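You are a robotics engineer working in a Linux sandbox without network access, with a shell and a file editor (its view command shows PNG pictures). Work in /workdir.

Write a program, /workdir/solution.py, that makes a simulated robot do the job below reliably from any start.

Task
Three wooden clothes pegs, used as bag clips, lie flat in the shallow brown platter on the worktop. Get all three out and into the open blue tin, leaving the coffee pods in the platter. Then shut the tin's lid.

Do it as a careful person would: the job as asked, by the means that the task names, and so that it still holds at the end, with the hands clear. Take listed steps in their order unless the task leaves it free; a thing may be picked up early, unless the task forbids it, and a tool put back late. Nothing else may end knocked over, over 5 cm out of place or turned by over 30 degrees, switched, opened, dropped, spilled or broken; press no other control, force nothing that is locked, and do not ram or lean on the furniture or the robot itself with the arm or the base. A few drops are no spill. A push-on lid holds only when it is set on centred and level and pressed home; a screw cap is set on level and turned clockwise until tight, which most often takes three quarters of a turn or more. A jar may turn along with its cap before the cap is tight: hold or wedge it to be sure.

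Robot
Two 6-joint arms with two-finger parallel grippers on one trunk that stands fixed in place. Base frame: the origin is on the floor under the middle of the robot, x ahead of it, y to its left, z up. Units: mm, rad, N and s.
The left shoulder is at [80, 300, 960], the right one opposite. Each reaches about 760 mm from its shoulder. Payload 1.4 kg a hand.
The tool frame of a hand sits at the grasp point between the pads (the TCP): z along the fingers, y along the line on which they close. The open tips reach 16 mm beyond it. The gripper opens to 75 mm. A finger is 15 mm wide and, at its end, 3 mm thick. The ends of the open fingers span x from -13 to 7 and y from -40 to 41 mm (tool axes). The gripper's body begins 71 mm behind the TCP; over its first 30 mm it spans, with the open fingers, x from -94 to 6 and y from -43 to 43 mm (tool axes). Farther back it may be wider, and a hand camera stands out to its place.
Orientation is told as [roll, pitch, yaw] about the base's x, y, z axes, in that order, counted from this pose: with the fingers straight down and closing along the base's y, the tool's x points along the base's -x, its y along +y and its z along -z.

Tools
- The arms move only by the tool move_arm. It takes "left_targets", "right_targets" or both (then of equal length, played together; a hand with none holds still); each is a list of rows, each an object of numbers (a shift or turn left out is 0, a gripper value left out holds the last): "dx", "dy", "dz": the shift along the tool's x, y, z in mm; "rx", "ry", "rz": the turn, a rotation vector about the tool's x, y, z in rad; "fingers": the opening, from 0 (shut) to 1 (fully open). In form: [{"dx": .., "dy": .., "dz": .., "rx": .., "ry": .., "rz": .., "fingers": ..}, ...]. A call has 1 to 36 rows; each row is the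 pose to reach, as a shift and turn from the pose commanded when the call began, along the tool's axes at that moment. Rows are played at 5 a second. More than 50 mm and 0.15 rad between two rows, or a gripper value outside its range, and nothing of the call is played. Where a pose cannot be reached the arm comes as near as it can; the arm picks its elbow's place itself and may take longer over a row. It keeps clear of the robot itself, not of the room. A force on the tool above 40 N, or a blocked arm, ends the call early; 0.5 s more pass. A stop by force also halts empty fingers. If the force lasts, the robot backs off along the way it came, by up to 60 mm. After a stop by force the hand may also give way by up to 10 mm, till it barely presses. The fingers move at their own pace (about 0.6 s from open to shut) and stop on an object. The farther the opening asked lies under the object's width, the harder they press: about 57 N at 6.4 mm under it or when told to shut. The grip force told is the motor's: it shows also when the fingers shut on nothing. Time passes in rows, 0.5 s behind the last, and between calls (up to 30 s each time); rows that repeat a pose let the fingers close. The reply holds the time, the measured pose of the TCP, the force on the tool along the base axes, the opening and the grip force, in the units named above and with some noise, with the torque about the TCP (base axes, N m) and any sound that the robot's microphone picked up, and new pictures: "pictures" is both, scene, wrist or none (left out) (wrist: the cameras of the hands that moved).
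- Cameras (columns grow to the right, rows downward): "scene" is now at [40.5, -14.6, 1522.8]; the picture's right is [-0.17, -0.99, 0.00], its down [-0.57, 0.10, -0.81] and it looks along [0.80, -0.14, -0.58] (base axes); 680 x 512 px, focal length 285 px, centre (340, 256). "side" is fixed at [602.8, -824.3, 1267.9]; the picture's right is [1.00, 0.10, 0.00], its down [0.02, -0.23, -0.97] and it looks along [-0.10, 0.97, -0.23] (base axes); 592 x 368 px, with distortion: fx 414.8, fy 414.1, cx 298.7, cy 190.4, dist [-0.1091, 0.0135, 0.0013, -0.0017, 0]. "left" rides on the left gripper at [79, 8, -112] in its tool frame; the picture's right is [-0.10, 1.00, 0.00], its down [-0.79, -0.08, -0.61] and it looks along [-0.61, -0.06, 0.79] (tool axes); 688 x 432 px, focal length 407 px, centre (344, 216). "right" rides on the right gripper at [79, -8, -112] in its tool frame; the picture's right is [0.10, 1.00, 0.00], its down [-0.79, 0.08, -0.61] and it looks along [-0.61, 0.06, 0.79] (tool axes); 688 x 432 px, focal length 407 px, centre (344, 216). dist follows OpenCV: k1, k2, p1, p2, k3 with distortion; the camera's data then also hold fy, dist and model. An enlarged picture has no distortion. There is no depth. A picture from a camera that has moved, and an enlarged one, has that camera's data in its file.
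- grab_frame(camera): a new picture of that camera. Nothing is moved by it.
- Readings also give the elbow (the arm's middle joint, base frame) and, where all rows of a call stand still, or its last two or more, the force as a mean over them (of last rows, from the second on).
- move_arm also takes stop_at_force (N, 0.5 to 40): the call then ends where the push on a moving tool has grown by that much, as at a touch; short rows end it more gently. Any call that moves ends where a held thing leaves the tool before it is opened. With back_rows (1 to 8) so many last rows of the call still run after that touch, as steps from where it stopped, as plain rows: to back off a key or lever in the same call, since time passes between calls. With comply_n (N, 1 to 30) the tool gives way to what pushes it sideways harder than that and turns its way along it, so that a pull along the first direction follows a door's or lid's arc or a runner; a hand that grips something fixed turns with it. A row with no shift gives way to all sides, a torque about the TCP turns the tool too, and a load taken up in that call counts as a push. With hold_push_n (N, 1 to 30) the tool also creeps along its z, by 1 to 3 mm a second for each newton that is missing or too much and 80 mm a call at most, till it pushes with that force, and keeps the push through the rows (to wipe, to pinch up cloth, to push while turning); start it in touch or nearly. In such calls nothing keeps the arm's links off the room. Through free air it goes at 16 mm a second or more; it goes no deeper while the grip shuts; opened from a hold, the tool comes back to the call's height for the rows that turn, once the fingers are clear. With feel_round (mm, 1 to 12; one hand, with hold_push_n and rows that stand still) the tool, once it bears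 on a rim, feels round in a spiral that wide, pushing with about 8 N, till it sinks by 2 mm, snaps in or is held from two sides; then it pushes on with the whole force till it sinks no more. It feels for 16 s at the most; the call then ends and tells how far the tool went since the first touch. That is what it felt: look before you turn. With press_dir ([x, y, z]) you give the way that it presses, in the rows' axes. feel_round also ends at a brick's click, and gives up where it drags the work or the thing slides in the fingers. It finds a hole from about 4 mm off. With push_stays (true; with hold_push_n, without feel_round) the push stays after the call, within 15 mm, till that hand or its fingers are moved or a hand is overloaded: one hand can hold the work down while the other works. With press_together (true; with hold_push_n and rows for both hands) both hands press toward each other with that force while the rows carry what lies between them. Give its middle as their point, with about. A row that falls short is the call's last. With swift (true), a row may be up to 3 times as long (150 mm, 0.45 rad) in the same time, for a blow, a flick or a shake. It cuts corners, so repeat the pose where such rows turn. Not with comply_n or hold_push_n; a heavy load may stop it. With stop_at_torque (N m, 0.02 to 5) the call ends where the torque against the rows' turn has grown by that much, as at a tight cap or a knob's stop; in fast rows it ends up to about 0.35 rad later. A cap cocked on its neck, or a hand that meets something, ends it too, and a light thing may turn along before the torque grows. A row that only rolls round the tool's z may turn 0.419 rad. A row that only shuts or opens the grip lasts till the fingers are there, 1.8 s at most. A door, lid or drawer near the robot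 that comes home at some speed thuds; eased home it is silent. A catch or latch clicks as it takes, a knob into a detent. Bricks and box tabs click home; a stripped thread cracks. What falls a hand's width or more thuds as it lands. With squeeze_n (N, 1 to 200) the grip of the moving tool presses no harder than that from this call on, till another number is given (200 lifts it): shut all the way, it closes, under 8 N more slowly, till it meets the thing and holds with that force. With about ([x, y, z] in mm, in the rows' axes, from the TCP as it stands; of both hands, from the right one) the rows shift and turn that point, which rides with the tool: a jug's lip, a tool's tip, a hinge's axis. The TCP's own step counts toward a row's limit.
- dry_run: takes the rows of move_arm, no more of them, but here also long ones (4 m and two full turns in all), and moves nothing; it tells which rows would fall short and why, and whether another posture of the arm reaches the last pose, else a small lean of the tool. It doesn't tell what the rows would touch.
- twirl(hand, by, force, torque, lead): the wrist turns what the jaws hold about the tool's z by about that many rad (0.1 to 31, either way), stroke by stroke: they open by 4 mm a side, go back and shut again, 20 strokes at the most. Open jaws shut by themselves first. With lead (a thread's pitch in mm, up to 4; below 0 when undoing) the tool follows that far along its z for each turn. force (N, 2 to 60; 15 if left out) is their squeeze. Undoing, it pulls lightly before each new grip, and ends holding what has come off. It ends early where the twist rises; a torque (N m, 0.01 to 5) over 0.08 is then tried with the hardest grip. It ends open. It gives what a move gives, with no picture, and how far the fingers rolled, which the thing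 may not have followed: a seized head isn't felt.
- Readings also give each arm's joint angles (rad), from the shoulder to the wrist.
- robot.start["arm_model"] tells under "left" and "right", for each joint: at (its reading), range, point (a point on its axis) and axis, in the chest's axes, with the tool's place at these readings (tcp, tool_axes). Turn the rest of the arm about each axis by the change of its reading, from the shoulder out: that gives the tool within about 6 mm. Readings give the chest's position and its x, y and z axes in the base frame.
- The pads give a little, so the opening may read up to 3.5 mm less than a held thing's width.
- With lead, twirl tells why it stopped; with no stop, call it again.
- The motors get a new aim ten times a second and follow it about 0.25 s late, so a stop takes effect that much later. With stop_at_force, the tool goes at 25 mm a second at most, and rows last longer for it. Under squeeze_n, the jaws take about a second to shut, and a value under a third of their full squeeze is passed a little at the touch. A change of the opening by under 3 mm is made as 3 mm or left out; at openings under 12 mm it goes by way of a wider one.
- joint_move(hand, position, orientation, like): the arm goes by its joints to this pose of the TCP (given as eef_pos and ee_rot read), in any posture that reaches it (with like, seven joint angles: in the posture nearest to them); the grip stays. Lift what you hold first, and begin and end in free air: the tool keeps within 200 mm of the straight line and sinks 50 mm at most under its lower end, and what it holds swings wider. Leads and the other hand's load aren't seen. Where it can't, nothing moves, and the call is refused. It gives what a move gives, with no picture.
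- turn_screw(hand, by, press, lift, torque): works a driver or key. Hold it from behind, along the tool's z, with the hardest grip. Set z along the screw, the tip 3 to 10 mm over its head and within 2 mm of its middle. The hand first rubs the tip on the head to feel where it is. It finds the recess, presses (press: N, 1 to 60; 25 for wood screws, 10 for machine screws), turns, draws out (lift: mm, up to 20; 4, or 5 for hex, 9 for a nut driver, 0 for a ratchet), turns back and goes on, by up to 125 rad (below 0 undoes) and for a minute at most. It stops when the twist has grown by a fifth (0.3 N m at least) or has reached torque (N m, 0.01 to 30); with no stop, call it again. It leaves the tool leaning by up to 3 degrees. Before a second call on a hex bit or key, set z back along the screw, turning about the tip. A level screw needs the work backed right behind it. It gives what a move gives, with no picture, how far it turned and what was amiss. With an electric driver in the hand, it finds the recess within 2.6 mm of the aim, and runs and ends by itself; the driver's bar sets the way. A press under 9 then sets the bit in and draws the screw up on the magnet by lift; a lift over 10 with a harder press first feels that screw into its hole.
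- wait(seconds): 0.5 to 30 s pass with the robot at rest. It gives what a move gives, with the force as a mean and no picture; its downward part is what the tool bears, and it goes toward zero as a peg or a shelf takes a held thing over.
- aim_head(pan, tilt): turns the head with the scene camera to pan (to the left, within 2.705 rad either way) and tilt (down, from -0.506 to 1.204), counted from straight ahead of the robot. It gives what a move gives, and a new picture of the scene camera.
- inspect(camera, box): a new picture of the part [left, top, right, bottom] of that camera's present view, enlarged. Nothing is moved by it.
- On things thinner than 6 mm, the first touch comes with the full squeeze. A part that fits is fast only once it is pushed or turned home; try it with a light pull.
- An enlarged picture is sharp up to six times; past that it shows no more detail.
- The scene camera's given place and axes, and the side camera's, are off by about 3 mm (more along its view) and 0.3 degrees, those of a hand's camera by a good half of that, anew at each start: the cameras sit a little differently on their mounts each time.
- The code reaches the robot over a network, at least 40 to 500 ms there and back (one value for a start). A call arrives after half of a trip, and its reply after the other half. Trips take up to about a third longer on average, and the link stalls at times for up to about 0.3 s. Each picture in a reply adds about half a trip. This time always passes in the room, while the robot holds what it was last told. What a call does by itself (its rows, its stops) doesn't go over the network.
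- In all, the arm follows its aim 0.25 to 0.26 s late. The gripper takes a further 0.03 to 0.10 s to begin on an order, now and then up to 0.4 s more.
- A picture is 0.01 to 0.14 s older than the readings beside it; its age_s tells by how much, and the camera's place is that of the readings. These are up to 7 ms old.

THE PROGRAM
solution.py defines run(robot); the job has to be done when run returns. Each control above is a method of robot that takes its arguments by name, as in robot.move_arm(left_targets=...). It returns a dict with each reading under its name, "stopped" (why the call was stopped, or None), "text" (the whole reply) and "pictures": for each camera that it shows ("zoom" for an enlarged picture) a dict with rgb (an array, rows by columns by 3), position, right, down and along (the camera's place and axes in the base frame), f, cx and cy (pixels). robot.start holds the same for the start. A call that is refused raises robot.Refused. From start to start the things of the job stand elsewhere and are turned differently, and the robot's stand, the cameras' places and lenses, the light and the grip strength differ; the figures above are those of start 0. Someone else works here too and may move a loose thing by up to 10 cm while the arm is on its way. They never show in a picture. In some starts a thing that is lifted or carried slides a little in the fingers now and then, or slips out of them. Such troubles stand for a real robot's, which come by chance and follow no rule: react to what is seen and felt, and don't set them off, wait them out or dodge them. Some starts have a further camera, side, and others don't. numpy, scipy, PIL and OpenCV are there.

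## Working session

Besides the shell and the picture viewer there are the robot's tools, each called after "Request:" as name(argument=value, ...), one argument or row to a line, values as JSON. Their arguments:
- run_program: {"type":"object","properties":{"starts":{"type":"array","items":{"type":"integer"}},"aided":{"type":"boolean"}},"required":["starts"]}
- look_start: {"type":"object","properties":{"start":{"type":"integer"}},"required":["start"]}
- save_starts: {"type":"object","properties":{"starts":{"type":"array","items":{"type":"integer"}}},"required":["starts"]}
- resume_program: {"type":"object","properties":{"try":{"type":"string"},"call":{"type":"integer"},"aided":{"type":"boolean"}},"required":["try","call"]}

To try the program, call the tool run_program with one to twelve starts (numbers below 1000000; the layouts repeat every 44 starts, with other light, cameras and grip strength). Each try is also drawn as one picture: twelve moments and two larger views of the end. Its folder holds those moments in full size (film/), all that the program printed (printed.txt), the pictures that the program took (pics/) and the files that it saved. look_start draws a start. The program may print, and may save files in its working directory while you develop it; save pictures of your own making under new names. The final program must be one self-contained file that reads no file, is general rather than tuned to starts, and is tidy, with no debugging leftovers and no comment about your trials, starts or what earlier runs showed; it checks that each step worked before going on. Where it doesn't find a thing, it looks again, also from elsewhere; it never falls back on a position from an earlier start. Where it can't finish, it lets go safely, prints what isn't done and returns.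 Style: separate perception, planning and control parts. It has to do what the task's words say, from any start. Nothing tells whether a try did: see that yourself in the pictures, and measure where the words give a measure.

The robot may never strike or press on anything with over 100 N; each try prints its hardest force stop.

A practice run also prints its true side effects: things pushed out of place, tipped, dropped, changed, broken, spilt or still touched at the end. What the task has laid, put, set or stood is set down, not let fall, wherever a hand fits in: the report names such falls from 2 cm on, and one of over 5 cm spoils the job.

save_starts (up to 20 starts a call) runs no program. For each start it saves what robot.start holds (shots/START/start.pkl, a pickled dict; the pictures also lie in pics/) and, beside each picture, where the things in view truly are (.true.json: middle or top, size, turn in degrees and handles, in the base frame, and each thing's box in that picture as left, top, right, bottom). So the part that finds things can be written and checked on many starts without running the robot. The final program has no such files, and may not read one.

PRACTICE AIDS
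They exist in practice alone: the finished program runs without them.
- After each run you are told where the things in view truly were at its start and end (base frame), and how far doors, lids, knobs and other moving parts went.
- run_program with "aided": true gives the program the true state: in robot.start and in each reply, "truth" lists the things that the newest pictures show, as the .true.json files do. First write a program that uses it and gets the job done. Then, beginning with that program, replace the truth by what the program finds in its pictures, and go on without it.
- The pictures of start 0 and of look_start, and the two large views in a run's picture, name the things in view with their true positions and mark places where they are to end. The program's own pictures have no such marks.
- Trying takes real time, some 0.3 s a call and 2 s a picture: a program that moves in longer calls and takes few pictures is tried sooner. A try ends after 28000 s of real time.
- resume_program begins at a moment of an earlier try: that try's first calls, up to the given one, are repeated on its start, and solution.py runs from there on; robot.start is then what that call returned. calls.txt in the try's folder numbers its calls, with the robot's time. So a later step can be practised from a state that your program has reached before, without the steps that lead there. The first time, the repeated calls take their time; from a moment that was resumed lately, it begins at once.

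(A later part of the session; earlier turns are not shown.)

```bash
cd /workdir && cat dev/d_hand.py dev/x_log.py build.sh an.sh f.sh
```

```text
# =============================================================================
# Control
# =============================================================================

class Setback(Exception):
    """A step did not work out; the job looks again and tries anew."""


class Hand:
    """Moves one arm along stances, and keeps track of the pose it has been told."""

    ROW_KEYS = ("dx", "dy", "dz", "rx", "ry", "rz")

    def __init__(self, robot, name):
        self.robot, self.name = robot, name
        self.arm = ArmModel(robot.start, name)
        self.reply = robot.start
        self.told = self.reading()
        self.trim = np.zeros(3)     # added to the aim against the soft joints' lag
        self.adrift = False         # a call was cut short, so `told` is only an estimate
        self.sounds = ""

    def reading(self):
        return read_pose(self.reply, self.name)

    @property
    def pose(self):
        return self.arm.as_true(*self.reading())

    @property
    def stance(self):
        return self.arm.stance(*self.pose)

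    @property
    def aimed(self):
        """The stance that the hand has been told, less the trim."""
        tcp, axes = self.told
        return self.arm.stance(*self.arm.as_true(tcp - self.trim, axes))

    @property
    def opening(self):
        return self.reply[self.name + "_grip_width"]

    @property
    def holds_peg(self):
        return 6.0 < self.opening < 16.0

    @property
    def is_empty(self):
        return self.opening < 2.5

    @property
    def force(self):
        return np.array(self.reply[self.name + "_force"], float)

    def as_told(self, stances):
        return list(zip(*self.arm.as_read(*self.arm.pose(stances))))

    def call(self, rows, **options):
        """Play rows; tells whether they all ran."""
        try:
            self.reply = self.robot.move_arm(**{self.name + "_targets": rows}, **options)
        except self.robot.Refused as refusal:
            raise Setback(f"a move was refused: {refusal}") from None
        self.sounds += " ".join(line for line in self.reply["text"].splitlines() if line.startswith("heard"))
        return not self.reply["stopped"] and "out of reach" not in self.reply["text"]

    def play(self, poses, dwell=0, opening=None, **options):
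        """Go through poses as the motors read them, one a row; tells whether it got to the end."""
        poses = poses + poses[-1:] * dwell
        for first in range(0, len(poses), 36):
            chunk, (tcp, axes) = poses[first:first + 36], self.told
            rows = [dict(zip(self.ROW_KEYS, map(float, (*((p - tcp) @ axes), *Rotation.from_matrix(axes.T @ a).as_rotvec()))))
                    for p, a in chunk]
            if opening is not None:
                for row in rows:
                    row["fingers"] = opening / FULL_OPENING
            if not self.call(rows, **options):
                self.told, self.trim, self.adrift = self.reading(), np.zeros(3), True
                return False
            self.told = chunk[-1]
        return True

    def follow(self, stances, step=25.0, **options):
        """Go through stances in rows of about `step` mm; tells whether it got to the end."""
        rows = spaced(self.arm, np.vstack([self.aimed, stances]), step)
        return self.play([(tcp + self.trim, axes) for tcp, axes in self.as_told(rows)], **options)

    def reach(self, stances, step=25.0, **options):
        if not self.follow(stances, step, **options):
            raise Setback("the arm did not get there: " + (self.reply["stopped"] or "out of reach"))

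    def track(self, stances, step=8.0, gains=(0.7, 0.7, 0.5)):
        """Go through stances in short legs, trimming the aim after each by what the fingertips are off."""
        errs = []
        for stance in spaced(self.arm, np.vstack([self.aimed, stances]), step):
            self.trim = self.trim + gains * (self.aimed[:3] - self.stance[:3])
            if np.linalg.norm(self.trim) > 60.0:
                raise Setback("the hand is held up")
            self.reach([stance], 1.2 * step)
            errs.append(np.round(self.stance[:3] - stance[:3]).astype(int).tolist())
        log('   tracked', len(errs), np.abs(errs).max(0), np.abs(errs[len(errs) // 2:]).max(0), np.round(self.trim))

    def withdraw(self, stances, step=8.0):
        """Leave a tight place from where the hand truly is, going on after an interruption."""
        self.trim = self.told[0] - self.reading()[0]
        for stance in stances:
            try:
                self.track([stance], step)
            except Setback:
                self.relax()
                self.follow([stance], step)

    def anchor(self, stance):
        """In free air, tell a stance outright, so that the told pose is known again."""
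        (tcp, axes), = self.as_told(stance[None])
        try:
            self.reply = self.robot.joint_move(hand=self.name, position=tcp.tolist(), like=list(self.reply[self.name + "_joint angles"]),
                                               orientation=Rotation.from_matrix(axes @ TOOL_DOWN).as_euler("xyz").tolist())
        except self.robot.Refused as refusal:
            log('anchor refused', refusal)
            return
        self.told, self.adrift = (tcp, axes), False

    def nudge(self, shift, step=5.0, **options):
        """Shift the aim without turning the hand."""
        tcp, axes = self.told
        count = max(1, int(np.ceil(np.linalg.norm(shift) / step)))
        self.trim = self.trim + shift
        return self.play([(tcp + np.asarray(shift) * (k + 1) / count, axes) for k in range(count)], **options)

    def settle(self, tip, tolerance=1.5, axes=(1.0, 1.0, 1.0), rounds=3):
        """Trim the aim till the fingertips are at a place, along the chosen base axes."""
        for _ in range(rounds):
            error = (tip[:3] - self.stance[:3]) * axes
            if np.linalg.norm(error) < tolerance:
                return
            self.nudge(np.clip(error, -8.0, 8.0), dwell=1)

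    def relax(self):
        """Have the next move take the trim out of the aim."""
        self.trim = np.zeros(3)

    def grip(self, opening, squeeze=200.0):
        self.call([{"fingers": opening / FULL_OPENING}] * 3, squeeze_n=squeeze)

    def pinch_gently(self, squeeze):
        """Shut on a wall without a jolt."""
        self.call([{"fingers": width / FULL_OPENING} for width in np.arange(self.opening, 13.0, -3.5) for _ in range(2)])
        self.call([{"fingers": 0.0}] * 8, squeeze_n=5.0)
        self.grip(0.0, squeeze)

    def release_gently(self, opening):
        self.grip(0.0, 3.0)
        self.call([{"fingers": width / FULL_OPENING} for width in np.arange(self.opening + 3.5, opening + 3.5, 3.5) for _ in range(3)])

    def touch_down(self, height, doubt=12.0):
        """Sink till the fingertips stop following, about at a height; tells whether they met something."""
        stalled = 0
        for _ in range(16):
            before = self.stance[2]
            stride = float(np.clip(before - height - 4.0, 4.0, 12.0))
            if before < height - doubt or not self.nudge(-stride * UP, step=4.0, dwell=1):
                return False
            stalled = stalled + 1 if before - self.stance[2] < 1.0 else 0
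            if stalled >= (1 if self.stance[2] < height + 5.0 else 2) and self.stance[2] < height + doubt or stalled > 4:
                return self.stance[2] < height + doubt
        return False

    def press_till_click(self, spot):
        """Press down ever harder while holding the fingertips over a spot; tells whether a catch clicked.

        The soft joints give way forward under the load, so the aim is drawn back step by step.
        """
        target = np.append(spot[:3], self.stance[3:])
        aims = [self.arm.stance(*self.arm.as_true(*self.told))]
        start = self.stance
        while "click" not in self.sounds and aims[0][2] - aims[-1][2] < 190.0 and self.force[2] < 32.0:
            drift = np.clip(target - self.stance, -5.0, 5.0) * (1, 1, 0, 1, 1, 0)
            aims.append(aims[-1] + drift - (0.0, 0.0, 7.0, 0.0, 0.0, 0.0))
            if not self.play(self.as_told(blend(np.array(aims[-2:]), 2)[1:]), dwell=1):
                return "click" in self.sounds
            DBG.setdefault('press', []).append((aims[0][2] - aims[-1][2], *self.force, *(self.stance - start)[:3], *np.degrees((self.stance - aims[-1])[3:5])))
            if np.linalg.norm((self.stance - start)[:2]) > 16.0 or start[2] - self.stance[2] > 25.0:
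                break
        self.play(self.as_told(np.array(aims[::-1])))
        return "click" in self.sounds


import pickle, io, contextlib, traceback
np.set_printoptions(precision=1, suppress=True, linewidth=250)
DBG = {}
NOW = [0.0]
def log(*a): print(f'{NOW[0]:.0f}', *a)
JOB = []
def dump():
    sc = JOB[0].scene
    return sc and dict(top=(sc.worktop.inward, sc.worktop.edge), platter=sc.platter.xy, tin=(sc.tin.xy, sc.tin.yaw, sc.tin.lid), pegs=[(p.centre, p.axes) for p in sc.pegs], pods=[p.xy for p in sc.pods], white=dict(JOB[0].eyes.white), err={a.hand: list(a.sightings) for a in JOB[0].arms})
def SNAP(): JOB[0].eyes.zoom(np.append(JOB[0].scene.platter.xy, 900.0), 260.0)
class Recorder:
    def __init__(self, robot):
        self.rd0 = {}; self.robot, self.start, self.Refused, self.pics, self.n, self.last = robot, robot.start, robot.Refused, [], 0, None
    def __getattr__(self, name):
        def call(**k):
            r = getattr(self.robot, name)(**k); self.n += 1; self.rd = r if 'left_eef_pos' in r else getattr(self, 'rd0', {}); self.rd0 = self.rd; NOW[0] = r.get('time_s', NOW[0])
            if r.get('stopped'): log('   STOP', self.n, r['stopped'])
            for l in r['text'].splitlines():
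                if 'out of reach' in l or (l.startswith('heard') and 'click' not in l): log('   !', self.n, l[:150])
            for cam, p in r.get('pictures', {}).items():
                self.pics.append(dict(p, rgb=cv2.imencode('.jpg', p['rgb'], [1, 96, cv2.IMWRITE_JPEG_SAMPLING_FACTOR, cv2.IMWRITE_JPEG_SAMPLING_FACTOR_444])[1], cam=cam, scene=dump(), call=self.n, t=NOW[0], truth=r.get('truth'), reply={k: v for k, v in self.rd.items() if k.startswith(('left', 'right'))}))
            if r.get('pictures') and r.get('truth'):
                t = [(t['centre'][:2], t['yaw']) for t in r['truth'] if t['name'] == 'soda tin']
                if t and (self.last is None or np.abs(np.subtract(t[0][0], self.last)).max() > 2.5): self.last = t[0][0]; log('   TRUE tin', t[0])
            return r
        return call
def run(robot):
    buf = io.StringIO(); R = Recorder(robot)
    try:
        with contextlib.redirect_stdout(buf):
            try: JOB[:] = [Job(R)]; JOB[0].run()
            except Exception: traceback.print_exc(file=buf); raise
    finally:
        open('log.txt','w').write(buf.getvalue()); pickle.dump(R.pics, open('pics.pkl','wb'))
#!/bin/bash
cd /workdir; (cat dev/a_model.py; echo; echo; cat dev/b_see.py; echo; echo; cat dev/c_plan.py; echo; echo; cat dev/d_hand.py dev/e_job.py dev/x_log.py) > solution.py; python3 -m py_compile solution.py
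#!/bin/bash
# anomalies only
cd /workdir; for d in $(ls -d runs/$1); do echo "## ${d#runs/} $(tail -1 $d/log.txt | cut -c1-70) | $(grep -E ' (peg|slide|shut) ' $d/log.txt | grep -v Setback | awk '{ if ($2=="peg") printf "%s%s/%s/%s ", substr($3,1,1), $(NF-2), $(NF-1), $NF; else if ($2=="slide") printf "S%s ", substr($3,1,1); else printf "L%s%s ", substr($3,1,1), $NF }')"
grep -E "Setback|STOP|HOME|moved\? \(|unsound|Trace|pressed False|refused|found False|  ! " $d/log.txt | sed -E 's/\.0([], ])/\1/g; s/\. / /g; s/ +/ /g; s/array//g; s/np.float32//g' | cut -c1-${2:-110}; done
#!/bin/bash
# f.sh run-glob exclude-pattern
cd /workdir; for d in $(ls -d runs/$1); do echo "## $d"; grep -vE "${2:-^\$}" $d/log.txt | sed -E 's/\.0([], ])/\1/g; s/\. / /g; s/\.\]/]/g; s/ +/ /g; s/array//g; s/\[ /[/g; s/ \]/]/g' | cut -c1-${3:-150}; done
```

```bash
cd /workdir && cat dev/e_job.py
```

```text
class Eyes:
    """Takes the pictures, and keeps what is known of the scene."""

    HEAD_POSES = [(0.0, 0.85), (-0.45, 0.75), (0.45, 0.75), (0.0, 0.6)]

    def __init__(self, robot, hands):
        self.robot, self.hands = robot, hands
        self.scene = None
        self.head_pose = 0
        self.white = {}
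        self.wide = None
        self.views = []
        self.homes = {}             # where the platter and the tin belong
        self.handled = None         # which of them the robot has slid since the last survey

    def note_place(self, name, xy):
        """Where someone else has moved the tin or the platter, its home goes along."""
        home = self.homes.setdefault(name, xy)
        if self.scene is not None and name != self.handled and np.linalg.norm(xy - getattr(self.scene, name).xy) > 25.0:
            self.homes[name] = home + xy - getattr(self.scene, name).xy
            log('  HOME', name, self.homes[name])

    def zoom(self, centre, reach):
        """An enlarged picture that shows at least `reach` mm round a point, with the arms masked."""
        wide = self.wide
        half = reach * wide.focal / ((centre - wide.position) @ wide.axes[:, 2]) * np.array([4.0 / 3.0, 1.0])
        size = np.array(wide.open.shape[::-1])
        half = np.minimum(half, size / 2)
        middle = np.clip(wide.project(centre), half, size - half)
        box = [int(value) for value in (*(middle - half), *(middle + half))]
        view = View(self.robot.inspect(camera="scene", box=box)["pictures"]["zoom"], wide.white)
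        for hand in self.hands:
            view.hide(arm_outlines(hand.arm, *hand.pose, hand.opening), 5)
        return view

    def survey(self):
        """Look with the head camera while the arms rest; turns the head till the tin and the platter are found."""
        for _ in self.HEAD_POSES:
            pan, tilt = self.HEAD_POSES[self.head_pose]
            self.wide = View(self.robot.aim_head(pan=pan, tilt=tilt)["pictures"]["scene"], self.white.get("scene"))
            if self.read_scene():
                return
            self.head_pose = (self.head_pose + 1) % len(self.HEAD_POSES)
        raise Setback("the tin or the platter is not to be seen")

    def read_scene(self):
        wide, before = self.wide, self.scene
        tins = (find_tin(self.zoom(np.append(xy, Tin.RIM - 20.0), 165.0), before and before.tin) for xy in blue_places(wide)[:2])
        tin = next(filter(None, tins), None)
        if tin is None:
            return False
        wide.hide(tin.outlines(), 1)
        near = platter_place(wide)
        close = self.zoom(np.append(near, Platter.FLOOR), 160.0)
        close.hide(tin.outlines(), 4)
        platter = find_platter(close, near)
        worktop = platter and (before.worktop if before else find_worktop(wide, platter))
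        if worktop is None:
            return False
        wide.white = close.white = self.white["scene"] = worktop_colour(wide, worktop)
        self.note_place("platter", platter.xy)
        self.note_place("tin", tin.xy)
        self.handled = None
        known = shifted(before, "platter", platter.xy - before.platter.xy) if before else Scene(worktop, platter, tin)
        self.scene, self.views = updated(replace(known, tin=tin), close, in_platter=True), [close]
        return True

    def search_worktop(self):
        """Look for pegs that lie outside the platter."""
        view = self.zoom(np.append((self.scene.tin.xy + self.scene.platter.xy) / 2, WORKTOP_Z), 250.0)
        view.hide(self.scene.tin.outlines(), 3)
        self.scene = updated(self.scene, view, in_platter=False)
        self.views.append(view)

    def tin_has_moved(self):
        """Look for the tin with the head camera while an arm is out, and note its new place if it has one."""
        tin = moved_tin(self.zoom(np.append(self.scene.tin.xy, Tin.RIM - 20.0), 200.0), self.scene.tin)
        if DBG['moved'][0] > 150: log('  moved?', tin and (tin.xy - self.scene.tin.xy, round(np.degrees(wrap(tin.yaw - self.scene.tin.yaw))), round(np.degrees(tin.lid))), DBG['moved'])
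        if tin is not None:
            self.note_place("tin", tin.xy)
            self.scene = replace(self.scene, tin=tin)
        return tin is not None

    def hand_view(self, hand, held=None):
        view = View(self.robot.grab_frame(camera=hand.name)["pictures"][hand.name], self.white.get(hand.name))
        view.hide(hand_outlines(*hand.reading(), hand.opening), 3)
        if held is not None:
            view.hide([carried(held.outline(), *hand.reading())], 15)
        return view

    def learn_colours(self):
        for hand in self.hands:
            if hand.name not in self.white:
                self.white[hand.name] = worktop_colour(self.hand_view(hand), self.scene.worktop)

    def sight(self, hand, name, held=None):
        """Find the hand's true pose from its picture of the tin or platter; the corrected view, or None if they disagree."""
        view, scene = self.hand_view(hand, held), self.scene
        tcp, axes = hand.reading()
        if name == "platter":
            view.open &= blue_evidence(view, 1).layer <= 0.0
        tip = tcp + axes @ TIP
        error = sight_hand(tip, tin_score(view, scene.tin) if name == "tin" else platter_score(view, scene), hand.arm.sightings)
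        view.correct(tip, error)
        if name == "tin":
            agrees = blue_evidence(view, 1).agreement(scene.tin.outlines()[:2]); DBG['agree'] = agrees; agrees = agrees > 0.5
        else:
            agrees = rim_contrast(view, lightness(view), scene.platter.outline(), 6.0); DBG['agree'] = agrees; agrees = agrees > 0.3
        log('  sight', name, np.round(error[:3]), np.degrees(error[3:]), round(DBG['agree'], 2), DBG['sight'])
        if not agrees:
            return None
        hand.arm.note_sighting(error)
        return view


class Job:
    """Peg after peg into the tin, then the lid; after every step and setback it draws back and looks again."""

    STEPS = 28
    TRIES = 4
    PEG_SQUEEZE = 25.0
    WALL_SQUEEZE = 30.0

    def __init__(self, robot):
        self.hands = [Hand(robot, name) for name in ("left", "right")]
        self.arms = [hand.arm for hand in self.hands]
        self.eyes = Eyes(robot, self.hands)
        self.stowed = 0
        self.tries = Counter()
        self.latched = False
        self.failures = []

    @property
    def scene(self):
        return self.eyes.scene

    @property
    def missing(self):
        return PEG_COUNT - self.stowed - len(self.scene.pegs)

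    def hand_of(self, arm):
        return self.hands[self.arms.index(arm)]

    def travel(self, hand, goal, opening, held=None):
        """Go through free air to a stance, keeping an eye on the tin while near it."""
        hand.relax()
        widest = max(opening, hand.opening)
        path = plan_transit(hand.arm, self.scene, hand.stance, goal, widest, held)
        if not path.sound: log('  unsound transit', round(path.cost))
        for leg, near in legs_past_tin(hand.arm, self.scene.tin, path.stances, outer_points(widest, held)):
            hand.reach(leg, opening=None if held else opening)
            if near and self.eyes.tin_has_moved():
                raise Setback("the tin has been moved")

    def approach(self, hand, name, work, opening, held=None):
        """Go to a stance at the tin or platter, by way of one where the hand's camera finds the hand's true pose."""
        thing = getattr(self.scene, name)
        targets = thing.rim_corners() if name == "tin" else np.array([work[:3], np.append(thing.xy, Platter.FLOOR)])
        sighting = plan_sighting(hand.arm, self.scene, targets, work, held)
        log('  viewpoint', sighting.sound, round(sighting.cost), sighting.stances[0] - work)
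        self.travel(hand, sighting.stances[0] if sighting.sound else work, opening, held)
        if self.eyes.sight(hand, name, held) is None:
            raise Setback(f"the {name} is not where it was")

    def rest(self, hand):
        stance = rest_stance(hand.arm)
        if np.linalg.norm(hand.stance[:3] - stance[:3]) > 45.0 and self.scene is not None:
            self.travel(hand, stance, hand.opening)
        if hand.adrift:
            hand.anchor(stance)

    def draw_back(self):
        """From the starting pose straight away from the worktop, and up to the resting stance."""
        for hand in self.hands:
            back = hand.stance
            back[0] = hand.arm.base[0] + 215.0
            hand.follow([back, rest_stance(hand.arm)], opening=GRASP_OPENING)

    def look(self):
        """Survey the scene; while a peg is missing, search the worktop and look behind the tin with a hand's camera."""
        for hand in self.hands:
            self.rest(hand)
        self.eyes.survey()
        self.eyes.learn_colours()
        if self.missing > 0:
            self.look_behind(in_platter=True)
        if self.missing > 0:
            self.eyes.search_worktop()
        if self.missing > 0:
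            self.look_behind(in_platter=False)
        self.stowed = max(0, self.stowed + min(self.missing, 0))

    def look_behind(self, in_platter):
        middle = blind_spot(self.scene, self.eyes.views, in_platter)
        if middle is None:
            return
        arm, lookout = best_arm(self.arms, plan_lookout, self.scene, middle)
        log('lookout', arm.hand, middle, lookout.sound, round(lookout.cost), lookout.stances[0])
        if lookout.sound:
            hand = self.hand_of(arm)
            self.travel(hand, lookout.stances[0], GRASP_OPENING)
            view = self.eyes.sight(hand, "platter")
            if view is not None:
                view.hide(self.scene.tin.outlines(), 4)
                self.eyes.scene = updated(self.scene, view, in_platter)
            self.rest(hand)

    def pick(self, hand, peg, grasp):
        """Take a peg and lift it; gives the grasp as it was made."""
        self.travel(hand, grasp.stances[0], GRASP_OPENING)
        view = self.eyes.sight(hand, "platter")
        seen = view and confirm_peg(view, self.scene.platter, peg)
        others = self.scene.without(peg)
        self.eyes.scene = others if seen is None else replace(others, pegs=others.pegs + [seen])
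        if seen is None:
            raise Setback("the peg is not where it was")
        grasp = plan_grasp(hand.arm, self.scene, seen, grasp.choice[0], grasp.choice)
        log('  refit', seen.centre - peg.centre, round(np.degrees(seen.yaw - peg.yaw)), grasp.sound, round(grasp.cost), grasp.choice)
        high, low = grasp.stances
        poised = low + (high - low) * 0.25
        try:
            hand.track([high, poised], step=12.0)
            hand.settle(np.append(low[:2], poised[2]))
            touched = hand.touch_down(low[2])
            log('  touch', touched, hand.stance[:3] - low[:3])
            hand.grip(0.0, self.PEG_SQUEEZE)
            log('  grip', hand.opening)
            if not hand.holds_peg:
                hand.grip(GRASP_OPENING)
        finally:
            hand.withdraw([high], step=15.0)
        self.eyes.scene = others
        if not hand.holds_peg:
            raise Setback("the fingers did not get the peg")
        return grasp

    def deliver(self, hand, held, release):
        """Carry the peg over the tin and into it, following the tin if it is moved."""
        for attempt in range(self.TRIES):
            release = plan_release(hand.arm, self.scene, held, None if attempt else release.choice)
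            if not release.sound or not hand.holds_peg:
                break
            try:
                self.approach(hand, "tin", release.stances[0], RELEASE_OPENING, held)
                release = plan_release(hand.arm, self.scene, held, release.choice)
                log('  release', release.sound, round(release.cost), 'drop', round(release.drop))
                if release.sound:
                    self.travel(hand, release.stances[0], RELEASE_OPENING, held)
                    self.stow(hand, release)
                    return
            except Setback as setback:
                log("Setback:", setback)
        raise Setback("the peg did not get into the tin")

    def stow(self, hand, release):
        """Lower the peg into the tin and let it go."""
        above, half_way, deep = release.stances
        try:
            hand.track([half_way, deep])
            log('  deep', hand.stance[:3] - deep[:3], hand.opening)
            if self.eyes.tin_has_moved() and self.scene.tin.plan_distance(carried(release.held.outline(), *hand.pose)).max() > 0.0:
                raise Setback("the tin has been moved")
            if not hand.holds_peg:
                raise Setback("the peg has slipped from the fingers")
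            for _ in range(self.TRIES):
                hand.grip(RELEASE_OPENING)
                log('  opened', hand.opening)
                hand.grip(0.0, self.PEG_SQUEEZE)        # shows that the peg is gone; open fingers could jam in the tin's mouth
                if hand.is_empty:
                    self.stowed += 1
                    return
                log('  ! still held', hand.opening)
                hand.withdraw([hand.stance + 0.25 * (half_way - deep)])
            raise Setback("the peg does not leave the fingers")
        finally:
            hand.withdraw([half_way, above] if hand.stance[2] < half_way[2] else [above], step=10.0)

    def put_back(self, hand, grasp):
        """Lay a peg down where it was taken from."""
        high, low = grasp.stances
        self.travel(hand, high, GRASP_OPENING, grasp.held)
        self.eyes.sight(hand, "platter", grasp.held)
        try:
            hand.track([low + (high - low) * 0.25], step=12.0)
            hand.touch_down(low[2])
            hand.grip(GRASP_OPENING)
        finally:
            hand.withdraw([high], step=15.0)

    def move_peg(self, transfer):
        hand = self.hand_of(transfer.arm)
        log('peg', hand.name, transfer.peg.centre, round(transfer.grasp.choice[0]), round(transfer.grasp.cost), round(transfer.release.cost), round(transfer.release.drop))
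        self.failures.append(transfer)
        grasp = self.pick(hand, transfer.peg, transfer.grasp)
        self.failures.pop()
        try:
            self.deliver(hand, grasp.held, transfer.release)
        finally:
            if hand.holds_peg:
                self.put_back(hand, grasp)

    def slide(self, name, shift):
        """Pinch the tin or platter by an edge and slide it along the worktop."""
        arm, plan = best_arm(self.arms, plan_slide, self.scene, name, shift)
        log('slide', name, shift, arm.hand, plan.sound, round(plan.cost), plan.choice)
        if not plan.sound:
            raise Setback(f"the {name} cannot be reached")
        hand, (approach, hold, half_way, arrival, retreat) = self.hand_of(arm), plan.stances
        self.approach(hand, name, approach, WALL_OPENING)
        self.travel(hand, approach, WALL_OPENING)
        try:
            hand.track([hold], step=7.0)
            hand.settle(hold, tolerance=3.0, rounds=2)
            self.eyes.handled = name
            log('  at edge', hand.stance[:3] - hold[:3])
            hand.pinch_gently(self.WALL_SQUEEZE)
            log('  pinch', hand.opening, hand.stance[:3] - hold[:3])
            if name == "platter" and hand.is_empty:
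                raise Setback("the fingers did not get the platter's rim")
            hand.nudge(6.0 * UP)        # takes some weight off, so that it doesn't tip
            hand.track([half_way, arrival], step=12.0, gains=(0.6, 0.6, 0.12))
            log('  slid', hand.stance[:3] - arrival[:3])
        finally:
            if self.eyes.handled:
                self.eyes.scene = shifted(self.scene, name, hand.stance[:2] - hold[:2])
                hand.release_gently(WALL_OPENING)
            hand.withdraw([hand.stance + retreat - arrival], step=10.0)

    def shut_lid(self):
        """Swing the lid down with shut fingertips and press it till its catch clicks."""
        arm, plan = best_arm(self.arms, plan_shutting, self.scene)
        hand = self.hand_of(arm)
        log('shut', hand.name, plan.sound, round(plan.cost))
        hand.grip(0.0, 15.0)
        self.approach(hand, "tin", plan.stances[-1], 0.0)
        plan = plan_shutting(arm, self.scene, plan.choice)
        self.travel(hand, plan.stances[0], 0.0)
        (*arc, _, low), hand.sounds = plan.stances, ""
        poised = np.array([*low[:2], *arc[-1][2:]])
        self.tries["lid"] += 1
        try:
            hand.reach([*arc, poised], step=6.0)
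            hand.settle(poised, axes=(1.0, 1.0, 0.0))
            touched = hand.touch_down(low[2] + 4.0, doubt=16.0)
            log('  touch', touched, hand.stance[:3] - low[:3])
            if not touched and "click" not in hand.sounds:
                raise Setback("the fingertips did not come down on the lid")
            DBG['press'] = []
            self.latched = hand.press_till_click(hand.stance)
            log('  pressed', self.latched, hand.stance[:3] - low[:3], 'wrist', np.round(low[3:], 2).tolist(), arm.press_levers(*arm.pose(low)).round(), len(DBG['press']), np.round(DBG['press'][-1:]))
        finally:
            self.eyes.scene = replace(self.scene, tin=replace(self.scene.tin, lid=0.0))
            hand.withdraw([raised(hand.stance, 35.0)], step=12.0)

    def step(self):
        """Look, and do the next thing that is needed; tells whether there was any."""
        self.look()
        scene = self.scene
        log('scene', scene.tin.xy, round(np.degrees(scene.tin.yaw)), round(np.degrees(scene.tin.lid)), scene.platter.xy, [np.round(p.centre[:2]).tolist() for p in scene.pegs], len(scene.pods), 'stowed', self.stowed)
        if scene.pegs and scene.tin.lid > 1.0:
            transfer = choose_transfer(self.arms, scene, self.failures)
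            slides = make_room(self.arms, scene) if transfer is None else []
            if transfer is not None:
                self.move_peg(transfer)
                return True
            if slides:
                self.slide(*slides[0])
                return True
        for name, home in self.eyes.homes.items():
            shift = way_home(scene, name, home)
            if shift is not None and self.tries[name] < self.TRIES:
                self.tries[name] += 1
                self.slide(name, shift)
                return True
        self.latched = self.latched and scene.tin.lid < 0.2
        if scene.pegs or self.latched or self.tries["lid"] >= self.TRIES:
            return False
        self.shut_lid()
        return True

    def left_undone(self):
        if self.scene is None:
            return ["the tin and the platter were not found"]
        items = [f"the {name} is not back in its place" for name, home in self.eyes.homes.items()
                 if np.linalg.norm(getattr(self.scene, name).xy - home) > 45.0]
        if self.scene.pegs:
            items.append(f"{len(self.scene.pegs)} peg(s) still lie outside the tin")
        if self.missing > 0:
            items.append(f"{self.missing} peg(s) could not be found")
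        if not self.latched:
            items.append("the lid is not shut")
        return items

    def run(self):
        self.draw_back()
        for _ in range(self.STEPS):
            try:
                if not self.step():
                    break
            except Setback as setback:
                log("Setback:", setback)
        for hand in self.hands * 2:
            try:
                self.rest(hand)
            except Setback as setback:
                log("Setback:", setback)
        undone = self.left_undone()
        print("Not done: " + "; ".join(undone) if undone else "The pegs are in the tin and its lid is shut.")
```

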